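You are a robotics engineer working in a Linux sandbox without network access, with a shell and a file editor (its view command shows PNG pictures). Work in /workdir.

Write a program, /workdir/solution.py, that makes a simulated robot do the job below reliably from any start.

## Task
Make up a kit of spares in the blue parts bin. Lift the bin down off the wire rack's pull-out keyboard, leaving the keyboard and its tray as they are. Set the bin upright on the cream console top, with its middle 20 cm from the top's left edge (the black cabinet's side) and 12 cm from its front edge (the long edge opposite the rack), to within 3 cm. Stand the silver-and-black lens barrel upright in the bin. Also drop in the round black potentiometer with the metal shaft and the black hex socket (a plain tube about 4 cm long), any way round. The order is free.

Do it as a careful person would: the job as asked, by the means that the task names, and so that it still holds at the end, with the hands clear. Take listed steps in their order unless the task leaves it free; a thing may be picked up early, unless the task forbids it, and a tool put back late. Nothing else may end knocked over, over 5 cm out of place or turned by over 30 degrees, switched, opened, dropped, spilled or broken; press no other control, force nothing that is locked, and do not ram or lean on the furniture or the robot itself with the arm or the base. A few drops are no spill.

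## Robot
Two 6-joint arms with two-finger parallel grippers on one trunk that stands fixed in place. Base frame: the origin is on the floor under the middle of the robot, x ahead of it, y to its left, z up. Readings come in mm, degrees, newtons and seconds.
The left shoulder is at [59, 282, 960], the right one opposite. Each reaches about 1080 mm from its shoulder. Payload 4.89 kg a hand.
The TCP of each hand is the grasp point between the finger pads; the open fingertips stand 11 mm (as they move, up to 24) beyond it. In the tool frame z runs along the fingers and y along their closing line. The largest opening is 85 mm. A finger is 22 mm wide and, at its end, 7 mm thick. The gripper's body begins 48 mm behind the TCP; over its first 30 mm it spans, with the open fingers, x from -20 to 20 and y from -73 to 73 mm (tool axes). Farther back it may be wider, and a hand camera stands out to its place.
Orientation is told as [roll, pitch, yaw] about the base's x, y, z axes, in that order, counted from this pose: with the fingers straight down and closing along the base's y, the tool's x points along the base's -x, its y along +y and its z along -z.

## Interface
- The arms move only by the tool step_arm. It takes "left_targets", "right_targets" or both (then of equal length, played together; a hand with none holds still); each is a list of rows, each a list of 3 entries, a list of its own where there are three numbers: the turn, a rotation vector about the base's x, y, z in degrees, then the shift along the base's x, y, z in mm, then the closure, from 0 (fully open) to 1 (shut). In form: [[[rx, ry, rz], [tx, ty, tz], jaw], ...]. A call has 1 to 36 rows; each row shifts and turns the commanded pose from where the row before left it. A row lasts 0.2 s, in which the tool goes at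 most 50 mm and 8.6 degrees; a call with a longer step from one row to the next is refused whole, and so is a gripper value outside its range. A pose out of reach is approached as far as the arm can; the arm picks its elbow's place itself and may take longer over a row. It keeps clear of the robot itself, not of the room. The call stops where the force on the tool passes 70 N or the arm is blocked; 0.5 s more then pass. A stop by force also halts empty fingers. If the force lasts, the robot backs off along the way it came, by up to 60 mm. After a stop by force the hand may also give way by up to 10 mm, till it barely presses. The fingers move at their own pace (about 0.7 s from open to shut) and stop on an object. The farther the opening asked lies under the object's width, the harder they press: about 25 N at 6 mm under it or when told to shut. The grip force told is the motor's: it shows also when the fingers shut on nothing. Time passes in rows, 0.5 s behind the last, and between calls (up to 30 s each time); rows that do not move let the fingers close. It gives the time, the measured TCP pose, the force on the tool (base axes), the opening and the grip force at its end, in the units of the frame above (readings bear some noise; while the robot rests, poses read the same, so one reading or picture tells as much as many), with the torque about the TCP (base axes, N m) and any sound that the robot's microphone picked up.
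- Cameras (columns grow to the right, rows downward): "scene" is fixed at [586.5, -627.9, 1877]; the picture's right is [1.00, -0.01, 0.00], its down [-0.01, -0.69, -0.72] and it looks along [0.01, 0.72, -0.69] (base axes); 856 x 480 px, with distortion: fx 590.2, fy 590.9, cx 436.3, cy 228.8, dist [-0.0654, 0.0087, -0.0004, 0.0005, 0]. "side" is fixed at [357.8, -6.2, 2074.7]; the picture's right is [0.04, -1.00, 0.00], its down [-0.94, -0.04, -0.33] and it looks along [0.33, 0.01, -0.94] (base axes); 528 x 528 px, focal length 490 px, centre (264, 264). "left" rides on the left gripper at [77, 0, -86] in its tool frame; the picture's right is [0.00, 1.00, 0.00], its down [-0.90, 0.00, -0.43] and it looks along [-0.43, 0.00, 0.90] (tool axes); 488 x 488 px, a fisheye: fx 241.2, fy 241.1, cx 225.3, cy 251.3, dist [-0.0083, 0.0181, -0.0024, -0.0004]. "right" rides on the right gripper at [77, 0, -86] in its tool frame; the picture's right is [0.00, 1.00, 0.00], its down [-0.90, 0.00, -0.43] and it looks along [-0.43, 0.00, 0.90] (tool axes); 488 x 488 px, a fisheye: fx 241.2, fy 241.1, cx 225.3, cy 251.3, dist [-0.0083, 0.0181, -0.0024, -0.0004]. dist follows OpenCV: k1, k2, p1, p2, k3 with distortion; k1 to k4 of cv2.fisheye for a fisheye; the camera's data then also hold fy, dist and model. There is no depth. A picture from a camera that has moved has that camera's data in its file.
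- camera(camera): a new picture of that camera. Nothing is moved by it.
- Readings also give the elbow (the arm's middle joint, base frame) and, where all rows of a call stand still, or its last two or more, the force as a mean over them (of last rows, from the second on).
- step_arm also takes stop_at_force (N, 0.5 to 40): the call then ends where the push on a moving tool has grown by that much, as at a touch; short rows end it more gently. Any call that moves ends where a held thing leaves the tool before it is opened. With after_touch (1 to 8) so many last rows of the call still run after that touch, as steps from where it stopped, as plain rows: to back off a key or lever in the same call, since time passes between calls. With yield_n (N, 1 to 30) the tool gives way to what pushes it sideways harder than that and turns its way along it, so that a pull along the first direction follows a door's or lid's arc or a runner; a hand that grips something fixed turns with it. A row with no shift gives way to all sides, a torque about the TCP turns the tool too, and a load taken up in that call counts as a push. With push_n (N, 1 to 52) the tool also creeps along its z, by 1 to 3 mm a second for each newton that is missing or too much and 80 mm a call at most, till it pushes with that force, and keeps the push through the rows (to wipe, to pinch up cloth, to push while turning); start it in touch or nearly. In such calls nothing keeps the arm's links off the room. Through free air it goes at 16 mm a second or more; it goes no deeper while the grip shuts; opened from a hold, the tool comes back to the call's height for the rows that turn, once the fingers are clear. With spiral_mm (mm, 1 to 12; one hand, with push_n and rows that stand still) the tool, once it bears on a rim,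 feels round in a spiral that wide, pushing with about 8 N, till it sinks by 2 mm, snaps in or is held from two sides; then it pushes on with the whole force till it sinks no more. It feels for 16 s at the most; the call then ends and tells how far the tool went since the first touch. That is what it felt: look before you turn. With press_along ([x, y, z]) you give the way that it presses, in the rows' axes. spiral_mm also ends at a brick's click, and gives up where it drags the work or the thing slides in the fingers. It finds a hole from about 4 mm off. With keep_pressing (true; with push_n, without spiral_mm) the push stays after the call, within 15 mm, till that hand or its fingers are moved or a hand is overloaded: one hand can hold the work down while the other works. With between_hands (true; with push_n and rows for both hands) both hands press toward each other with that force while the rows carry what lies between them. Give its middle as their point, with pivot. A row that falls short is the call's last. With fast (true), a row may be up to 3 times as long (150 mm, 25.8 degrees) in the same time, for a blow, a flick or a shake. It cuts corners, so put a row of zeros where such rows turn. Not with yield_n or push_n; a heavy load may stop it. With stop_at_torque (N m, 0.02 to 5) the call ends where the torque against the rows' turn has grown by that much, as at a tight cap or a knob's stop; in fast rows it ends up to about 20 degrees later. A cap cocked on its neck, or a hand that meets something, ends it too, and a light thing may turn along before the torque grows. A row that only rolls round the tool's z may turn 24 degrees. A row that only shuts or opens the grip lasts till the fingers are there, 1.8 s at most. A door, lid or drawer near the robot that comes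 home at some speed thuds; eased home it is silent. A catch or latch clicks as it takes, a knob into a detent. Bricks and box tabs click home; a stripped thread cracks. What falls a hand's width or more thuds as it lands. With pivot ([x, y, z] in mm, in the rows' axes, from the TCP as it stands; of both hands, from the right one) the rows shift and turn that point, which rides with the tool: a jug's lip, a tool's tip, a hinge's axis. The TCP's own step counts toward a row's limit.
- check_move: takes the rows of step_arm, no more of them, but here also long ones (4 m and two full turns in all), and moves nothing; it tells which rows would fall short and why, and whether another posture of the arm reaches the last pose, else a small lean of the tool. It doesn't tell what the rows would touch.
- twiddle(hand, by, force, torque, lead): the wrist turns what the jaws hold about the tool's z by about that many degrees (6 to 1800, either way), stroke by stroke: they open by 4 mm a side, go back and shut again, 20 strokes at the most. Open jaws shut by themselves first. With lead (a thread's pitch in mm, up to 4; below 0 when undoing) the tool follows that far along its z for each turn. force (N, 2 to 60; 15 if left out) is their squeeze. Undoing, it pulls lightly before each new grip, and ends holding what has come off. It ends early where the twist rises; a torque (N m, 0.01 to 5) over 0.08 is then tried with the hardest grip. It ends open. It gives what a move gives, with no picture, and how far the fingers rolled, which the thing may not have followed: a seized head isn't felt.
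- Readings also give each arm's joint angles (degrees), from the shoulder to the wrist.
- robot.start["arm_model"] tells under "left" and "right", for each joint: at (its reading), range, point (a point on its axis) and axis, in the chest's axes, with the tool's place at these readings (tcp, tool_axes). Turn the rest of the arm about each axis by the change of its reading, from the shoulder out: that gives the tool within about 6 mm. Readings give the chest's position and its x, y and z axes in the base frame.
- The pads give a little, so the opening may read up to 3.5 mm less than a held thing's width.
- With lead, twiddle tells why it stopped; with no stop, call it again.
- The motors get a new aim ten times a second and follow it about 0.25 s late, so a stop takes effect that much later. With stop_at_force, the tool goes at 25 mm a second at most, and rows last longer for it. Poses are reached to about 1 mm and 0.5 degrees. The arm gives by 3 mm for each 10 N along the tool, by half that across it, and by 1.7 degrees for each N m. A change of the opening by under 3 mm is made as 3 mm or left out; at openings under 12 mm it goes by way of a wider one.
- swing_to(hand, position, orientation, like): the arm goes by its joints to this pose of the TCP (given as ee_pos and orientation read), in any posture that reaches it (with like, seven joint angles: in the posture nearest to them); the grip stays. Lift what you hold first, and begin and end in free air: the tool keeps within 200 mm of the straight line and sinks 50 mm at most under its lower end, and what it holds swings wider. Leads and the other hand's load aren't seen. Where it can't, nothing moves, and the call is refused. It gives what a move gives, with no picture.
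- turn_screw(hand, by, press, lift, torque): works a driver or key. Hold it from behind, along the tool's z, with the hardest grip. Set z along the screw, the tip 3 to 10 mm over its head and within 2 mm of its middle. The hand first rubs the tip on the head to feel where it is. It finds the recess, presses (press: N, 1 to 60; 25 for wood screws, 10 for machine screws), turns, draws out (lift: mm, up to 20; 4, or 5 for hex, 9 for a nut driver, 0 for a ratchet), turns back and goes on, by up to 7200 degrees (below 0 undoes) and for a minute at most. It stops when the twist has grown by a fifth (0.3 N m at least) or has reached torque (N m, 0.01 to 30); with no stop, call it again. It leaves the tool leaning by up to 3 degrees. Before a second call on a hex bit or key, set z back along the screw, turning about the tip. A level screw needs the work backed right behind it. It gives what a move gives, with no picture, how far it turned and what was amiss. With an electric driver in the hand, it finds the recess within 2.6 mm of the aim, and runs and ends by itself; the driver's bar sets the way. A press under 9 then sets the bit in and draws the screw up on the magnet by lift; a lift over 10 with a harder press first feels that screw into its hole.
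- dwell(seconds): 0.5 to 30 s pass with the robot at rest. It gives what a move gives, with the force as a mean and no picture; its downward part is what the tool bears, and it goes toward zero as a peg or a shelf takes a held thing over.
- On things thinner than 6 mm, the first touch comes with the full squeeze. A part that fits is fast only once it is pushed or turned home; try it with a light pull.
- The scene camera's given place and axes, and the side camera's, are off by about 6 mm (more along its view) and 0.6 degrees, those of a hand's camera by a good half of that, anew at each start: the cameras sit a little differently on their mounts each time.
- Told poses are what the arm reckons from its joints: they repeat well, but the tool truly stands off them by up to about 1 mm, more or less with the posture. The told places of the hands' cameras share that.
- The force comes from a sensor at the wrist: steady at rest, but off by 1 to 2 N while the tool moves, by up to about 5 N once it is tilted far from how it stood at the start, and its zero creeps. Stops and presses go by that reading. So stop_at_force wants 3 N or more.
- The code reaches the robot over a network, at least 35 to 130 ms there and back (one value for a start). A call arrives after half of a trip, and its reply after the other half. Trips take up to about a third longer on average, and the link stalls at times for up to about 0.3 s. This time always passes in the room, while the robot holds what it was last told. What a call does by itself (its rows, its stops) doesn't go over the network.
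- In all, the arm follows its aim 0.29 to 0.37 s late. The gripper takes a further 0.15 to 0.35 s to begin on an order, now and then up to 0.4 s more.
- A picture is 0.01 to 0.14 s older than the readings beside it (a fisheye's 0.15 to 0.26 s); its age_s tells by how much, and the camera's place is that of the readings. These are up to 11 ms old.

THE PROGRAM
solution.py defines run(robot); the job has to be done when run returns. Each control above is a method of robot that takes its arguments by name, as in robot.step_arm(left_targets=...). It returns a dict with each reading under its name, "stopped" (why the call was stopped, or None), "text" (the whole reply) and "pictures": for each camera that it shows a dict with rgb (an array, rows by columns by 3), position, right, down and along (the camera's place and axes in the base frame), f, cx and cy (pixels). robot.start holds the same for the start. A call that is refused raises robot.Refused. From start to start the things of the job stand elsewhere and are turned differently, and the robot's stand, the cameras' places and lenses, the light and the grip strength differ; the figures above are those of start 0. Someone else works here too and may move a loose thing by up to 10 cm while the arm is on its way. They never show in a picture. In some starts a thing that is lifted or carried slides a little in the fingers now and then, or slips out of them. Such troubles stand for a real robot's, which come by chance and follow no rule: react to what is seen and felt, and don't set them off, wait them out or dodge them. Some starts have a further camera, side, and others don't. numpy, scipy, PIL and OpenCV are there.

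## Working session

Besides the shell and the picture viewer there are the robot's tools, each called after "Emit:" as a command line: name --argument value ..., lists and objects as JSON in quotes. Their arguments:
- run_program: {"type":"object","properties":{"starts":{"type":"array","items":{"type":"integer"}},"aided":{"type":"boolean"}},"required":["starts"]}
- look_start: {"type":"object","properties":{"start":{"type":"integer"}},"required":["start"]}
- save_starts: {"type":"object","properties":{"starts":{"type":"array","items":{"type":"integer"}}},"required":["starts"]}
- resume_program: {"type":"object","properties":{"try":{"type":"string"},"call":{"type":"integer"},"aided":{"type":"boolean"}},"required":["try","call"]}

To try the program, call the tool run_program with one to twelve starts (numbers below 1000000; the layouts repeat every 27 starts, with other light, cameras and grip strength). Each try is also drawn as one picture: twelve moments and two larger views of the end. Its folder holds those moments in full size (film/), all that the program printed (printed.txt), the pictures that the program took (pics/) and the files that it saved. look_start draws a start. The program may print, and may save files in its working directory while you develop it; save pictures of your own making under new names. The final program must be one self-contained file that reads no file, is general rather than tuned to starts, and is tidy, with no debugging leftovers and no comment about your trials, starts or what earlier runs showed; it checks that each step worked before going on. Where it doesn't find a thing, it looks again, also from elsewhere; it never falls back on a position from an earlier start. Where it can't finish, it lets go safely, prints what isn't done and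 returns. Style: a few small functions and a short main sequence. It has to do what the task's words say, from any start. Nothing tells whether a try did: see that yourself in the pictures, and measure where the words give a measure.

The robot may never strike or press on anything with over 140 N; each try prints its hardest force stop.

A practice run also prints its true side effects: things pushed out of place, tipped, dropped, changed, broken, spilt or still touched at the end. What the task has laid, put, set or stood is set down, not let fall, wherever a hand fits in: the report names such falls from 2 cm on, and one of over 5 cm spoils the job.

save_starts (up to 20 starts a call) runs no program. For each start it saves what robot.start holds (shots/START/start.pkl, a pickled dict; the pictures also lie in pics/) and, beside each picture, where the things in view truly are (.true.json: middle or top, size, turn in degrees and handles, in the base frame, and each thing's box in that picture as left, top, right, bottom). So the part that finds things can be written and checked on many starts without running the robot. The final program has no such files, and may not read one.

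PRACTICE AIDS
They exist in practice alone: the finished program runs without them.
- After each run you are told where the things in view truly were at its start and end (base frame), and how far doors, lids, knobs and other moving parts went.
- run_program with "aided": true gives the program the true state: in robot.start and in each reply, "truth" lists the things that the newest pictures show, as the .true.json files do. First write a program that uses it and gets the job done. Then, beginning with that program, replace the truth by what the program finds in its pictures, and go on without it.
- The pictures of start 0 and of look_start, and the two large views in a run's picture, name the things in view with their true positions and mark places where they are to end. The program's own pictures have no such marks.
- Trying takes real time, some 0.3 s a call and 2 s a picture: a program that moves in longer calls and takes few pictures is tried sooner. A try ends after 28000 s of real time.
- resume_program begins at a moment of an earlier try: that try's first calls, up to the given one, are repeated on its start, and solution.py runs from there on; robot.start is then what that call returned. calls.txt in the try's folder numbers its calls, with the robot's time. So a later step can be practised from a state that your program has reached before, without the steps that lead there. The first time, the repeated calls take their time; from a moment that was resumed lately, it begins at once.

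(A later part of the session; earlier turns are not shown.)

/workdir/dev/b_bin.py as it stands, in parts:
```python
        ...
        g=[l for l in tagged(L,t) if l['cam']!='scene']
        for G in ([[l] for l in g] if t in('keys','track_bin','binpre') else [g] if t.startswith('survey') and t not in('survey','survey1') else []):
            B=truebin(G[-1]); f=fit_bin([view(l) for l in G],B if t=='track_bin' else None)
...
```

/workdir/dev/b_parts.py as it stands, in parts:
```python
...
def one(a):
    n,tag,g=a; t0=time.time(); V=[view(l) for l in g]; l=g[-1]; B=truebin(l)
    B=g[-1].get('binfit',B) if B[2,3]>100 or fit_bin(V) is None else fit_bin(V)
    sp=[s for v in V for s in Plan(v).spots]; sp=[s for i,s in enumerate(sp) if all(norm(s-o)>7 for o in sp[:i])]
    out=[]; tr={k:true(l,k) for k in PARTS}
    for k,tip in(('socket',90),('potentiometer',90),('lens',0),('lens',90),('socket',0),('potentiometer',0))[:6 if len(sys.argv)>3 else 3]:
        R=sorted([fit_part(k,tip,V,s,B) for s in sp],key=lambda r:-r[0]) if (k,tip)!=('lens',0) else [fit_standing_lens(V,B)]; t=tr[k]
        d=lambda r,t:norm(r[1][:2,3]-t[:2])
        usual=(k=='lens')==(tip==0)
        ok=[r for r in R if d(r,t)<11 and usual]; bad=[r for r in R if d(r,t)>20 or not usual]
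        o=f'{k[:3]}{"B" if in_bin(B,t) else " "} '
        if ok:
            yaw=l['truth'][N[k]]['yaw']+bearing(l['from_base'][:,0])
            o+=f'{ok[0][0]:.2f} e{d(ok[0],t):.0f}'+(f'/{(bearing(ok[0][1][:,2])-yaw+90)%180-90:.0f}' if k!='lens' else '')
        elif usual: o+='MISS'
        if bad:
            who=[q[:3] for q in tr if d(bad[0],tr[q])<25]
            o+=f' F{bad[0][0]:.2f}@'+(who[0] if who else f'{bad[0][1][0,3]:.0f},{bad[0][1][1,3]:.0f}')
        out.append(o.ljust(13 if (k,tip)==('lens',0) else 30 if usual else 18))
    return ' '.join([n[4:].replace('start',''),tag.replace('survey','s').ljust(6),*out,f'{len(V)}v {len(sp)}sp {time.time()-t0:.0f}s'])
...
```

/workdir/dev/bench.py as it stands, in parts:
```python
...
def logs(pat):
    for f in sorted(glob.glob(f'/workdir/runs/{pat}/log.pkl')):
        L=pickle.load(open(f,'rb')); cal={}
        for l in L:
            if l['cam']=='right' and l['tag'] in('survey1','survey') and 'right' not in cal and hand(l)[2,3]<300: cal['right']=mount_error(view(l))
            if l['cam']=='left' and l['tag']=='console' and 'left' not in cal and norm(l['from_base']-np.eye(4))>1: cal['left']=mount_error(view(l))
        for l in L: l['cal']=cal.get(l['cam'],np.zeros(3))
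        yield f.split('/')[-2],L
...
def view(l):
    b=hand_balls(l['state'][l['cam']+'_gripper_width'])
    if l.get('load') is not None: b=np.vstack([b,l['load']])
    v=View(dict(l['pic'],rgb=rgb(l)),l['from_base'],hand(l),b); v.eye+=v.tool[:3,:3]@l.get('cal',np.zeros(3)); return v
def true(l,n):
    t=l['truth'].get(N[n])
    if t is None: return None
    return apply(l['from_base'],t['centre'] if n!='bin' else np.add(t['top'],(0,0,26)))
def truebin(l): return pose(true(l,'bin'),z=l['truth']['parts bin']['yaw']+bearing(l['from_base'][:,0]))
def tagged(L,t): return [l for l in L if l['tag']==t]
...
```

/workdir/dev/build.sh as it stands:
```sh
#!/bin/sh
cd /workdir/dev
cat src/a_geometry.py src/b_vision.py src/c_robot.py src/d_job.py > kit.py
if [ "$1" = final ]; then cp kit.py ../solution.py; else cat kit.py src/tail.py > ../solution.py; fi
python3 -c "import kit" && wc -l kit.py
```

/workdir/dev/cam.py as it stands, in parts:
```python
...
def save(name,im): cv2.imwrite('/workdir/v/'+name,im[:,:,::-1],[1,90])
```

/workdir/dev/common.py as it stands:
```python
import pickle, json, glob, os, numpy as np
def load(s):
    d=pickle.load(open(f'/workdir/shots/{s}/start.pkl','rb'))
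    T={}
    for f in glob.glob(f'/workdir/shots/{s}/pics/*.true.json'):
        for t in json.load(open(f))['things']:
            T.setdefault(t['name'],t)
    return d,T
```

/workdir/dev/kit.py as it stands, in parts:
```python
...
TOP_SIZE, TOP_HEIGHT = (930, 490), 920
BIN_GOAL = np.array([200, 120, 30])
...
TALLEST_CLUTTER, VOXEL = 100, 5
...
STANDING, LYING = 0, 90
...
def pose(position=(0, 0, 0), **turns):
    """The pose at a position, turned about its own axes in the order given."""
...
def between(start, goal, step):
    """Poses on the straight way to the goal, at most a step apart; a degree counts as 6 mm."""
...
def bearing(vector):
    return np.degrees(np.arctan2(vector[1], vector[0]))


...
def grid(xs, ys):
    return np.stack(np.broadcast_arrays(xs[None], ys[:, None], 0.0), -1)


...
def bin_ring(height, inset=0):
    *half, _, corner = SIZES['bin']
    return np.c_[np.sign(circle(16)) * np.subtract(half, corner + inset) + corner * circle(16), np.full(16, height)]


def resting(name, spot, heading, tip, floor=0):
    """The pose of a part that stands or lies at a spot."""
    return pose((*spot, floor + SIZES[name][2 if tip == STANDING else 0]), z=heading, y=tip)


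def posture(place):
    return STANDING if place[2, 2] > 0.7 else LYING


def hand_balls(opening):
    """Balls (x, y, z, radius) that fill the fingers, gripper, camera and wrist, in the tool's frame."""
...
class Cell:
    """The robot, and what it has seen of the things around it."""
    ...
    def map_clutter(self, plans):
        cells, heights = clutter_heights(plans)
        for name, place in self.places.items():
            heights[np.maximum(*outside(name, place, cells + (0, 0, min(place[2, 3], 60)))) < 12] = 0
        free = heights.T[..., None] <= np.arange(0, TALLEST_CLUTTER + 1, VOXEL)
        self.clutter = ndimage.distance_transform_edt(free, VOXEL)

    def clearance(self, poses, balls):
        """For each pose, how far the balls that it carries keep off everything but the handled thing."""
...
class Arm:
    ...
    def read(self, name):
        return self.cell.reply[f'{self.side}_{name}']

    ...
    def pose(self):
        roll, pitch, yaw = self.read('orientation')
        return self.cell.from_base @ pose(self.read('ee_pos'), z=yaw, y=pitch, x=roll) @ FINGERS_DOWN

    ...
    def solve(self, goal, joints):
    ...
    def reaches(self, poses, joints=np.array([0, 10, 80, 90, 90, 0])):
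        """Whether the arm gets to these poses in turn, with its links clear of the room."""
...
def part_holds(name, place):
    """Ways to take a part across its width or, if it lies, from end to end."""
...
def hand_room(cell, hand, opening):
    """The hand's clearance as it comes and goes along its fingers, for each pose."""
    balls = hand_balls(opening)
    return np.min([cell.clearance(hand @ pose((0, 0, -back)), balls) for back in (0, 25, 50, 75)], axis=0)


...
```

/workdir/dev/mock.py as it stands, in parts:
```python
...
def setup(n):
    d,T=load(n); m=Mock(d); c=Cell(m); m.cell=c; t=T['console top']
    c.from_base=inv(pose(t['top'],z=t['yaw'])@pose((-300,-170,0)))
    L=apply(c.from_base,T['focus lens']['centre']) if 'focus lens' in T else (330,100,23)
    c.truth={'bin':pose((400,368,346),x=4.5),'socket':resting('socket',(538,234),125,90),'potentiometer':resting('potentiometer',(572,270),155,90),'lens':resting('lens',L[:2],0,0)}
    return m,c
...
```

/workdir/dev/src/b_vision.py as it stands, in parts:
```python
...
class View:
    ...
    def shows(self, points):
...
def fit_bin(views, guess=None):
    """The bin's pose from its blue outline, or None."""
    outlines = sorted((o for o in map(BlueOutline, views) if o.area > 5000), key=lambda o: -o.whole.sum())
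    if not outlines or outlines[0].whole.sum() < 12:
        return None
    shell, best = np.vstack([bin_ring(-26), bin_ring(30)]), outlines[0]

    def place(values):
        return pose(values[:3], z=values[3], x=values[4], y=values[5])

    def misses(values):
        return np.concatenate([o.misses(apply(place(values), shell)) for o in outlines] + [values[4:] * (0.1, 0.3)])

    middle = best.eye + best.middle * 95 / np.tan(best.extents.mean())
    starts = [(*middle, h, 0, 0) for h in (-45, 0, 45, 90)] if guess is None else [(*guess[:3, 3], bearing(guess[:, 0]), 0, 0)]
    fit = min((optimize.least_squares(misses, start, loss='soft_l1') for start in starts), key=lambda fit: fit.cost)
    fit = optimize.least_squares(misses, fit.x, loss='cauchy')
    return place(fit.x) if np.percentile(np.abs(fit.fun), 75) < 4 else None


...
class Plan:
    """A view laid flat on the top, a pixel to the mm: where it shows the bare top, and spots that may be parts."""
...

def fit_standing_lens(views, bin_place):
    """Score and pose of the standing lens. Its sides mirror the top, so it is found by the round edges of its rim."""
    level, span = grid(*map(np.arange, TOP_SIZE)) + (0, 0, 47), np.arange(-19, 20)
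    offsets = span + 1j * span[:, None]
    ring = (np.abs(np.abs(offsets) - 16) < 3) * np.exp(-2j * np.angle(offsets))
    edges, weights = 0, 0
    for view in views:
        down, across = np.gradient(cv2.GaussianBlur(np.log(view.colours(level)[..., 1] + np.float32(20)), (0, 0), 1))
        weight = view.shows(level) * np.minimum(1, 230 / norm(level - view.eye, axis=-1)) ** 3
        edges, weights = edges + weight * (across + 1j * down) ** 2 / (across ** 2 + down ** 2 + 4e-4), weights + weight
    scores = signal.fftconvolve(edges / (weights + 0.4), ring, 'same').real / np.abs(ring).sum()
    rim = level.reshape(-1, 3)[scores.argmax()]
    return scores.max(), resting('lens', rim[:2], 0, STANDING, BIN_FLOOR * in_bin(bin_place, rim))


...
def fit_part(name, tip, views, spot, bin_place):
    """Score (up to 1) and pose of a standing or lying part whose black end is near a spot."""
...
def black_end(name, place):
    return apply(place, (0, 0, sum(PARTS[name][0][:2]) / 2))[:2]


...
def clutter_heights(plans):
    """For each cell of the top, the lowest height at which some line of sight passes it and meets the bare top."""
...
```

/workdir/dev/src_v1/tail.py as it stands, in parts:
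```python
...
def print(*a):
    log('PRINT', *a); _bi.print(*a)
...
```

```bash
cd /workdir/runs; sed -n '49,75p' 008_start43/out.txt | cut -c1-170; grep -h "no clear\|stopped short" 00[78]*/out.txt | cut -c7- | sort | uniq -c; cd ../dev; export OMP_NUM_THREADS=1; time python3 mock.py A 3 2>&1 | tail
```

```text
  987 survey 11 bin [197. 117.  25.] e6 soc NONE pot [574. 269.  12.]L e11 len [127.  11.  18.]L e248 cpu 545
  987 plan potentiometer right cost 12.2 op 45.0 head -223 z [-0.37, 0.34, -0.87] room 10 goal [197. 117.  16.] room 12 cpu 546
 1023    score 0.3
 1023 PRINT Looking again: the potentiometer is not where it was.
 1077 survey 12 bin [196. 117.  25.] e6 soc NONE pot [574. 269.  12.]L e11 len NONE cpu 600
 1077 plan potentiometer right cost 13.0 op 45.0 head -224 z [-0.23, 0.35, -0.91] room 11 goal [236. 117.  16.] room 15 cpu 601
 1113    score 0.32
 1113 PRINT Looking again: the potentiometer is not where it was.
 1166 survey 13 bin [197. 117.  25.] e6 soc NONE pot [574. 269.  12.]L e11 len [396. 289.  18.]L e180 cpu 650
 1166 plan lens right cost 9.0 op 59.0 head -53 z [-0.35, 0.47, -0.81] room 14 goal [177. 147.  27.] room 2 cpu 651
 1206    score 0.0
 1206 PRINT Looking again: the lens is not where it was.
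 1264 survey 14 bin [197. 117.  26.] e6 soc [124. 174.   8.]L e414 pot [574. 269.  12.]L e10 len [402. 292.  18.]L e186 cpu 700
 1264 plan lens right cost 9.0 op 59.0 head -56 z [-0.33, 0.49, -0.81] room 14 goal [177. 147.  27.] room 1 cpu 700
 1304    score 0.0
 1304 PRINT Looking again: the lens is not where it was.
 1304 PRINT Looking again: the right arm has no clear way.
 1304 PRINT Looking again: the right arm has no clear way.
 1304 PRINT Looking again: the right arm has no clear way.
 1304 PRINT Looking again: the right arm has no clear way.
 1304 PRINT Looking again: the right arm has no clear way.
 1304 PRINT Looking again: the right arm has no clear way.
 1304 PRINT Not seen in place: the potentiometer, the lens.
      6 PRINT Looking again: the right arm has no clear way.

 3 r0 r0 r0 r0 r0 r0 r0 r0 r0 r0   bin r c10 op36 h90 tilt34 r12 [200. 120.] 0s
 3 r0 r0 r0 r0 r0 r0 r0   soc r c10 op37 h-260 tilt13 r6 [240. 150.] 1s
 3 r0 r0 r0 r0 r0 r0 r0   pot r c37 op45 h-239 tilt61 r2 [260.  90.] 1s
 3 r0 r0 r0 r0 r0 r0 r0   len r c6 op59 h90 tilt30 r22 [160. 120.] 1s
 calls 86 simtime 142 cpu 9
real	0m9.730s
user	0m9.450s
sys	0m0.161s
```

```bash
cd /workdir/dev; export OMP_NUM_THREADS=1; cat > mk.sh <<'E'
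#!/bin/sh
# compact mock table over all layouts
export OMP_NUM_THREADS=1
(python3 mock.py A $(seq 0 13) > /tmp/mockA 2>&1 &  python3 mock.py A $(seq 14 26) > /tmp/mockB 2>&1; wait)
cat /tmp/mockA /tmp/mockB | python3 -c "
import sys,re
for blk in sys.stdin.read().split('calls'):
    n=re.findall(r'^ (\d+) [rl]',blk,re.M)
    if n: print(n[0], ' '.join(sorted(set(x for x in re.findall(r' ([rl]\d+)(?= [rl]\d|   )',blk) if x!='r0'))),'|',' | '.join(re.sub(r'op\d+ ','',x) for x in re.findall(r'((?:bin|soc|pot|len) [rl] .*?) \[',blk)),*re.findall(r'TROUBLE.*|IKFAIL|Trace.*|\w+Error.*',blk))
"
E
chmod +x mk.sh; time ./mk.sh; python3 - <<'E'
from common import load
import numpy as np
d,T=load(3); m=d['arm_model']['right']; print(m['range'], m['at'])
E
```

```text
0 r32 r76 | bin l c6 h0 tilt30 r8 | soc r c10 h-260 tilt13 r6 | pot r c37 h-239 tilt61 r2 | len r c0 h0 tilt0 r15
1 r32 | bin l c5 h0 tilt25 r7 | soc r c10 h-260 tilt13 r6 | pot r c37 h-239 tilt61 r2 | len r c1 h90 tilt12 r6
2  | bin r c10 h90 tilt34 r12 | soc r c10 h-260 tilt13 r6 | pot r c37 h-239 tilt61 r2 | len r c0 h75 tilt0 r27
3  | bin r c10 h90 tilt34 r12 | soc r c10 h-260 tilt13 r6 | pot r c37 h-239 tilt61 r2 | len r c6 h90 tilt30 r22
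4  | bin r c5 h90 tilt10 r12 | soc r c10 h-260 tilt13 r6 | pot r c37 h-239 tilt61 r2 | len r c1 h90 tilt12 r5
5 r32 | bin l c7 h90 tilt20 r11 | soc r c10 h-260 tilt13 r6 | pot r c37 h-239 tilt61 r2 | len r c6 h90 tilt30 r19
6 r32 | bin l c7 h90 tilt20 r11 | soc r c10 h-260 tilt13 r6 | pot r c37 h-239 tilt61 r2 | len r c1 h90 tilt12 r6
7 r32 | bin l c5 h0 tilt25 r7 | soc r c10 h-260 tilt13 r6 | pot r c37 h-239 tilt61 r2 | len r c0 h75 tilt0 r12
8 l0 r76 | bin l c4 h0 tilt20 r7 | soc r c10 h-260 tilt13 r6 | pot r c37 h-239 tilt61 r2 | len r c0 h45 tilt0 r13
9  | bin r c10 h90 tilt34 r12 | soc r c10 h-260 tilt13 r6 | pot r c37 h-239 tilt61 r2 | len r c0 h75 tilt0 r27
10 l0 r76 | bin l c7 h0 tilt35 r8 | soc r c10 h-260 tilt13 r6 | pot r c37 h-239 tilt61 r2 | len r c0 h15 tilt0 r15
11 r32 | bin l c7 h90 tilt20 r11 | soc r c10 h-260 tilt13 r6 | pot r c37 h-239 tilt61 r2 | len r c0 h90 tilt0 r10
12  | bin r c5 h90 tilt10 r12 | soc r c10 h-260 tilt13 r6 | pot r c37 h-239 tilt61 r2 | len r c0 h75 tilt0 r22
13  | bin r c10 h90 tilt34 r12 | soc r c10 h-260 tilt13 r6 | pot r c37 h-239 tilt61 r2 | len r c0 h75 tilt0 r27
14 l0 r76 | bin l c5 h0 tilt25 r7 | soc r c10 h-260 tilt13 r6 | pot r c37 h-239 tilt61 r2 | len r c0 h75 tilt0 r14
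15 r32 r76 | bin l c6 h0 tilt30 r8 | soc r c10 h-260 tilt13 r6 | pot r c37 h-239 tilt61 r2 | len r c4 h90 tilt24 r16
16 r32 r76 | bin l c6 h0 tilt30 r8 | soc r c10 h-260 tilt13 r6 | pot r c37 h-239 tilt61 r2 | len r c2 h90 tilt18 r7
17 r32 | bin l c5 h0 tilt25 r7 | soc r c10 h-260 tilt13 r6 | pot r c37 h-239 tilt61 r2 | len r c0 h75 tilt0 r27
18 r32 | bin l c5 h0 tilt25 r7 | soc r c10 h-260 tilt13 r6 | pot r c37 h-239 tilt61 r2 | len r c0 h75 tilt0 r27
19  | bin r c10 h90 tilt34 r12 | soc r c10 h-260 tilt13 r6 | pot r c37 h-239 tilt61 r2 | len r c0 h60 tilt0 r27
20 l0 r76 | bin l c7 h0 tilt35 r8 | soc r c10 h-260 tilt13 r6 | pot r c37 h-239 tilt61 r2 | len r c6 h90 tilt30 r22
21 r32 | bin l c7 h90 tilt20 r11 | soc r c10 h-260 tilt13 r6 | pot r c37 h-239 tilt61 r2 | len r c0 h75 tilt0 r27
22  | bin r c10 h90 tilt34 r12 | soc r c10 h-260 tilt13 r6 | pot r c37 h-239 tilt61 r2 | len r c0 h75 tilt0 r15
23  | bin r c10 h90 tilt34 r12 | soc r c10 h-260 tilt13 r6 | pot r c37 h-239 tilt61 r2 | len r c4 h90 tilt24 r10
24 r32 | bin l c5 h0 tilt25 r7 | soc r c10 h-260 tilt13 r6 | pot r c37 h-239 tilt61 r2 | len r c0 h-225 tilt0 r14
25 l0 r76 | bin l c5 h0 tilt25 r7 | soc r c10 h-260 tilt13 r6 | pot r c37 h-239 tilt61 r2 | len r c0 h75 tilt0 r27
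26 l0 r76 | bin l c4 h0 tilt20 r7 | soc r c10 h-260 tilt13 r6 | pot r c37 h-239 tilt61 r2 | len r c0 h-225 tilt0 r15
[[-170.0, 170.0], [-95.0, 112.0], [0.0, 0.0], [2.0, 164.0], [-66.0, 273.0], [-170.0, 170.0], [-175.0, 175.0]] [0.48, -3.82, 0.0, 80.93, 77.12, 89.98, 0.52]
real	2m17.951s
user	4m25.576s
sys	0m0.919s
```

```bash
cd /workdir/dev; export OMP_NUM_THREADS=1; cat > t_hold.py <<'E'
from mock import *
kit.clutter_heights=fake_heights
m,c=setup(3); c.places=dict(c.truth); c.places['bin']=pose(BIN_GOAL); c.places['socket']=resting('socket',(255,150),0,90,4); c.map_clutter([1]); c.handled='potentiometer'
P=c.places['potentiometer']; R=[]
for h in part_holds('potentiometer',P):
    g=P@h.pose; r=hand_room(c,g,h.opening); b=hand_balls(h.opening)
    R.append((h.cost-2*min(r,10),h.cost,r,bearing(g[:,1])-90,g[:3,2].round(2),g[:3,3].round(),b[np.argmin([c.clearance(g,x[None]) for x in b])] if h.cost<14 and g[1,2]>.3 else None))
for r in sorted(R,key=lambda r:r[0])[:12]: print(*r)
E
python3 t_hold.py
```

```text
12.032707608556642 13.25 0.6086461957216791 -114.99999999999999 [ 0.2  0.5 -0.9] [569. 265.  22.] [  5.   48.  -32.4  13. ]
13.997100714468573 19.25 2.6264496427657136 -127.0 [ 0.3  0.4 -0.9] [568. 265.  22.] None
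14.138546415498908 17.0 1.430726792250546 -127.0 [ 0.2  0.3 -0.9] [569. 266.  22.] None
19.086529762710413 11.0 -4.043264881355206 -114.99999999999999 [ 0.2  0.4 -0.9] [570. 266.  22.] [  5.   48.  -32.4  13. ]
19.148267900661942 16.0 -1.574133950330971 -114.99999999999997 [ 0.2  0.5 -0.8] [569. 263.  22.] None
25.68827549400686 7.0 -9.34413774700343 -207.53042558028645 [-0.1  0.3 -1. ] [583. 260.  31.] None
25.688275494007087 7.0 -9.344137747003543 -27.53042558028642 [-0.1  0.3 -1. ] [583. 260.  31.] None
27.150113302388718 10.0 -8.575056651194359 -219.53042558028645 [-0.   0.3 -1. ] [582. 260.  31.] None
27.150113302388718 10.0 -8.575056651194359 -39.53042558028643 [-0.   0.3 -1. ] [582. 260.  31.] None
28.107580047854434 25.25 -1.4287900239272169 -103.00000000000003 [ 0.1  0.7 -0.7] [570. 261.  21.] None
28.634257025190664 11.25 -8.692128512595332 -196.75799426965835 [-0.2  0.3 -0.9] [587. 260.  31.] None
28.634257025190678 11.25 -8.692128512595339 -16.75799426965837 [-0.2  0.3 -0.9] [587. 260.  31.] None
```

```bash
cd /workdir/dev; export OMP_NUM_THREADS=1; cat > t_stuck.py <<'E'
from bench import *
from common import load
n,L=next(logs('008*43')); l=L[-1]
d,T=load(43%27)
class R: start=dict(d,**l['state'])
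c=Cell(R); c.from_base=l['from_base']; c.places=l['places']; c.reply=l['state']
P=[Plan(view(x)) for x in tagged(L,'survey14')]; c.map_clutter(P); a=c.arms[0]; a.opening=59
j=np.delete(a.read('joint angles'),2); print(j,a.limits.T, a.pose, c.clearance(a.pose,hand_balls(59)))
jj,pts=a.solve(a.pose,j); print(jj)
links = np.linspace(pts[1:4], pts[2:5], 8).reshape(-1, 3); print([round(float(c.clearance(np.eye(4),np.r_[x,60][None]))) for x in links])
for asd in product((0,),(0,-50,-120,-250),(0,50)):
    W=between(a.pose,pose(asd)@a.pose,40); print(asd,c.clearance(W,hand_balls(59)).round(),a.reaches(W,j))
n,L=next(logs('008*47')); _,h=clutter_heights([Plan(view(x)) for x in tagged(L,'survey1')[:7]]); t=true(L[8],'lens'); cells=grid(*(np.arange(0,s,VOXEL) for s in TOP_SIZE))
h[norm(cells[...,:2]-t[:2],axis=-1)<35]=0; np.save('heights47.npy',h); cv2.imwrite('/workdir/v/m0.jpg',cv2.resize(cv2.applyColorMap(np.uint8(h[::-1]*2.5),cv2.COLORMAP_JET),None,fx=5,fy=5,interpolation=0))
E
python3 t_stuck.py
```

```text
[  9.4  39.5  67.3 121.1  56.5 115.1] [[-162.  -87.   14.  -58.   20. -167.]
 [ 162.  104.  150.  265.  160.  167.]] [[ -0.4   0.8  -0.3 428.2]
 [  0.7   0.6   0.5 252.5]
 [  0.6  -0.   -0.8  83.4]
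 [  0.    0.    0.    1. ]] 18.73356158957506
[  9.4  39.5  67.3 121.1  56.5 115.1]
[404, 410, 142, 392, 362, 139, 386, 314, 136, 382, 269, 130, 384, 226, 126, 396, 189, 124, 406, 160, 123, 410, 142, 116]
(0, 0, 0) [19.] True
(0, 0, 50) [ -6. -31.] True
(0, -50, 0) [19. 18.] True
(0, -50, 50) [-6.  0.] True
(0, -120, 0) [19. 19. 20. 15.] True
(0, -120, 50) [ 7. 16. 41. 43.] True
(0, -250, 0) [18. 24. 15. 26. 48. 75. 75.] True
(0, -250, 50) [ 14.  30.  25.  38.  61.  86. 115.] True
```

View /workdir/v/m0.jpg

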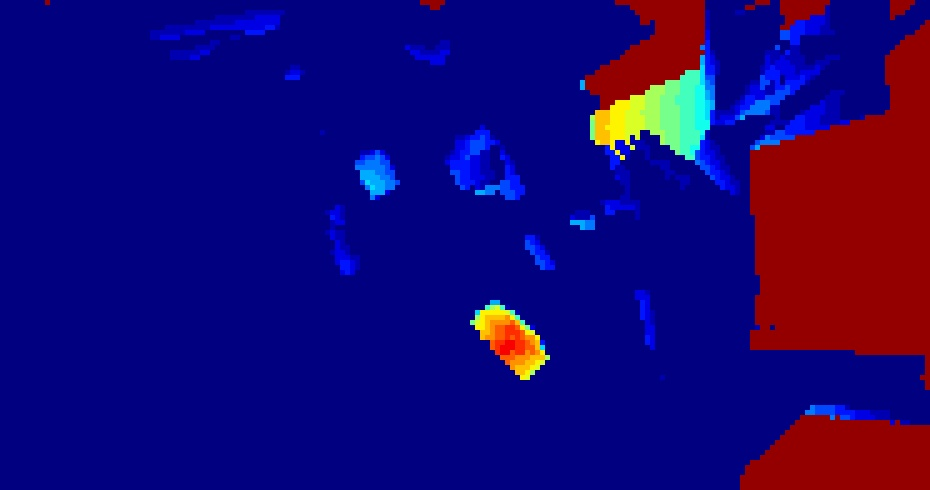

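```bash
cd /workdir/dev; export OMP_NUM_THREADS=1; cat > t_binbias.py <<'E'
from bench import *
import inspect
src=inspect.getsource(kit.fit_bin)
D=[]
for n,L in logs('008*'):
    for t,k in(('keys',1),('track_bin',1),('survey2',7)):
        g=[l for l in tagged(L,t)][:k]
        if g: D.append((t,[view(l) for l in g],truebin(g[-1])))
for lo,hi in[('-26','30'),('-30','30'),('-30, 1.5','30, 0'),('-30, 0.5','29.5, 0.5'),('-29, 0','29, 0')]:
    exec(src.replace('bin_ring(-26), bin_ring(30)',f'bin_ring({lo}), bin_ring({hi})'),kit.__dict__); print(lo,hi)
    for T in('keys','track_bin','survey2'):
        E=[]
        for t,V,B in D:
            if t==T:
                f=kit.fit_bin(V,B if t=='track_bin' else None)
                if f is not None: E.append([*(f-B)[:3,3],(bearing(f[:,0])-bearing(B[:,0])+90)%180-90,np.degrees(-f[1,2]),np.degrees(f[0,2])])
        print('  ',T,len(E),np.mean(E,0),np.std(E,0),np.abs(E).max(0))
E
python3 t_binbias.py
```

```text
-26 30
   keys 12 [-1.3 -2.4  0.9  0.   4.5 -0.2] [1.2 1.5 1.1 0.3 0.4 0.3] [3.  4.4 2.5 0.7 5.1 0.7]
   track_bin 12 [-1.5 -2.9  1.7  0.4  4.4 -0. ] [3.2 1.9 2.  0.5 1.  0.5] [8.8 5.4 6.8 1.5 5.8 1.4]
   survey2 11 [-0.9 -0.2 -0.3 -0.2  0.1 -0.4] [0.6 0.8 0.6 0.5 0.5 0.4] [1.8 1.4 1.2 0.9 0.9 1. ]
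-30 30
   keys 12 [-1.3 -1.4  1.3 -0.3  3.9 -0.2] [1.1 1.7 1.1 0.3 0.4 0.3] [3.  3.4 3.4 0.7 4.8 0.9]
   track_bin 12 [-1.1 -1.9  2.1  0.4  4.   0.1] [3.2 1.5 1.9 0.6 1.4 0.7] [8.3 3.8 7.  1.6 5.6 2.3]
   survey2 11 [-1.1 -0.  -0.2 -0.3 -0.1 -0.6] [0.8 0.7 0.7 0.5 0.8 0.7] [2.5 1.3 1.7 0.9 1.9 1.7]
-30, 1.5 30, 0
   keys 12 [-1.6 -3.1  1.1 -0.1  4.3 -0.1] [1.2 1.5 1.1 0.4 0.3 0.2] [3.1 4.9 3.2 0.7 4.7 0.5]
   track_bin 12 [-2.1 -3.5  1.9  0.4  4.4  0.1] [3.2 1.5 1.9 1.  1.2 0.7] [9.4 5.4 6.9 2.1 6.  2.1]
   survey2 11 [-0.6 -0.5 -0.1 -0.3 -0.1 -0.5] [0.7 0.9 0.7 0.4 0.4 0.5] [1.5 1.7 1.5 0.8 0.7 1.1]
-30, 0.5 29.5, 0.5
   keys 12 [-1.5 -2.6  2.5 -0.3  4.  -0.2] [1.1 1.6 1.1 0.3 0.5 0.3] [3.2 4.6 4.6 0.7 4.8 0.9]
   track_bin 12 [-1.8 -2.7  3.   0.4  4.   0.1] [3.2 1.6 1.9 0.6 1.3 0.7] [9.  4.7 8.1 1.6 5.6 2.3]
   survey2 11 [-1.2 -0.4  1.3 -0.3 -0.1 -0.8] [0.6 0.9 0.7 0.5 0.6 0.5] [2.3 1.6 2.8 0.9 1.4 1.4]
-29, 0 29, 0
   keys 12 [-1.3 -2.   2.1 -0.2  4.3 -0.2] [1.1 1.6 1.1 0.3 0.4 0.3] [3.  4.  3.8 0.6 4.8 0.8]
   track_bin 12 [-1.3 -2.4  2.9  0.4  4.2  0. ] [3.2 1.7 1.9 0.5 1.2 0.6] [8.5 4.7 7.9 1.6 5.7 1.8]
   survey2 11 [-1.  -0.1  0.7 -0.2  0.  -0.5] [0.7 0.7 0.7 0.5 0.6 0.5] [2.2 1.3 2.1 0.9 1.1 1.3]
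```

```bash
cd /workdir/dev; export OMP_NUM_THREADS=1; python3 - <<'E'
s=open('src/b_vision.py').read()
s=s.replace('''def fit_standing_lens(views, bin_place):
    """Score and pose of the standing lens. Its sides mirror the top, so it is found by the round edges of its rim."""
    level, span = grid(*map(np.arange, TOP_SIZE)) + (0, 0, 47), np.arange(-19, 20)
''','''def fit_standing_lens(views, low, high, bin_place):
    """Score and pose of the lens standing between two corners. Its sides mirror the top, so it is found by its round rim."""
    level, span = grid(*map(np.arange, low, high)) + (0, 0, 47), np.arange(-19, 20)
''')
open('src/b_vision.py','w').write(s)
s=open('b_parts.py').read().replace('fit_standing_lens(V,B)','fit_standing_lens(V,(-10,-10),(760,420),B)'); open('b_parts.py','w').write(s)
E
./build.sh; cat > t_track.py <<'E'
from bench import *
for n,L in logs(sys.argv[1]):
    o=[]
    for l in L:
        k=l['tag'][6:]
        if l['tag'].startswith('track_') and k!='bin':
            t=true(l,k); K=l['places'][k]; B=l['places'].get('bin')
            if norm(K[:3,3]-t)>15: 
                if k!='lens' or posture(K)==LYING: o.append(f'{k[:3]}?{fit_part(k,posture(K),[view(l)],black_end(k,K),B)[0]:.2f}')
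                continue
            s,P=fit_standing_lens([view(l)],K[:2,3]-35,K[:2,3]+35,B) if k=='lens' else fit_part(k,90,[view(l)],black_end(k,K),B)
            o.append(f'{k[:3]} {s:.2f} {(P[:2,3]-t[:2]).round().astype(int)}'.replace('[ ','[').replace('  ',' '))
    print(n[9:],*o[:8])
E
python3 t_track.py '00[78]*'
```

```text
878 kit.py
31 soc 0.60 [0 0] soc 0.62 [0 -1] pot 0.53 [-1 -1] len 0.47 [0 0]
40 soc 0.60 [1 -1] pot 0.57 [2 3]
41 soc 0.51 [1 -1] pot 0.35 [5 -2] len?-0.08
42 soc 0.56 [1 -3] pot 0.55 [1 2] len 0.50 [1 -3]
43 pot 0.51 [2 -1] soc?0.00 pot 0.51 [2 -1] pot 0.57 [2 -1] len?0.00 len?0.00 len?-0.15 pot 0.51 [1 0]
44 pot 0.54 [-1 -2] len 0.39 [-1 -4]
45 soc 0.55 [0 -2] pot 0.33 [1 -1] pot 0.32 [2 -1] len 0.36 [-2 -7] pot 0.40 [1 -1] len 0.35 [-2 -7] len 0.36 [-2 -7] len 0.32 [-3 -8]
46 soc 0.56 [0 -2] pot 0.49 [2 -1] pot 0.48 [2 -1] pot 0.48 [2 0]
47 soc 0.58 [2 -2] pot 0.51 [4 0] len 0.38 [1 -5]
48
49 soc 0.60 [1 0] pot 0.55 [-2 1]
50 soc 0.57 [1 -3] pot 0.55 [-1 1] len 0.42 [2 -3]
51 soc 0.60 [0 -1] pot 0.55 [2 2] len?-0.12 len?-0.12 len?-0.12 len?-0.13 len?-0.12 len?-0.12
52 soc 0.60 [-1 0] pot 0.44 [1 -1]
```

```bash
cd /workdir/dev; export OMP_NUM_THREADS=1; cat > t_ring2.py <<'E'
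from bench import *
import inspect
src=inspect.getsource(kit.fit_standing_lens); D=[]
for n,L in logs('008*'):
    for t in ('survey1','survey2','survey5'):
        g=tagged(L,t)[:7]
        if g: D.append(('multi',[view(l) for l in g],true(g[-1],'lens')))
    for l in tagged(L,'track_lens')[:2]:
        if norm(l['places']['lens'][:3,3]-true(l,'lens'))<15: D.append(('track',[view(l)],true(l,'lens')))
    for l in tagged(L,'survey1')[:7]:
        t=true(l,'lens'); v=view(l)
        if v.shows(t[None])[0] and norm(v.eye-t)<250: D.append(('single',[v],t))
for z,r,w in[(47,16,3),(44,16,3),(42,16,3),(44,15,3.5),(44,17,2),(44,14,2),(44,15,5)]:
    exec(src.replace('(0, 0, 47)',f'(0, 0, {z})').replace('- 16) < 3',f'- {r}) < {w}').replace('-19, 20','-21, 22'),kit.__dict__); o=[]
    for T in('multi','track','single'):
        R=[(kit.fit_standing_lens(V,t[:2]-35,t[:2]+35,None),t) for k,V,t in D if k==T]; e=[norm(p[:2,3]-t[:2]) for (s,p),t in R]; s=[s for (s,p),t in R]
        o.append(f'{T} e {np.mean(e):.1f}/{np.max(e):.1f} s {np.mean(s):.2f}/{np.min(s):.2f}')
    print(z,r,w,*o)
E
python3 t_ring2.py
```

```text
47 16 3 multi e 2.0/4.2 s 0.46/0.38 track e 5.0/7.3 s 0.40/0.35 single e 3.5/15.0 s 0.38/0.19
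44 16 3 multi e 1.8/3.2 s 0.47/0.38 track e 2.4/3.2 s 0.40/0.33 single e 3.1/14.0 s 0.38/0.19
42 16 3 multi e 2.3/4.1 s 0.44/0.36 track e 3.5/5.1 s 0.41/0.34 single e 3.3/14.0 s 0.39/0.19
44 15 3.5 multi e 2.1/4.5 s 0.45/0.38 track e 2.5/3.0 s 0.39/0.35 single e 2.9/15.0 s 0.36/0.19
44 17 2 multi e 2.1/4.1 s 0.49/0.37 track e 3.8/7.3 s 0.43/0.37 single e 3.4/15.2 s 0.39/0.22
44 14 2 multi e 1.9/6.4 s 0.45/0.36 track e 1.4/3.0 s 0.42/0.34 single e 3.4/16.0 s 0.39/0.20
44 15 5 multi e 1.5/4.0 s 0.40/0.34 track e 2.0/3.2 s 0.35/0.29 single e 3.4/12.0 s 0.34/0.18
```

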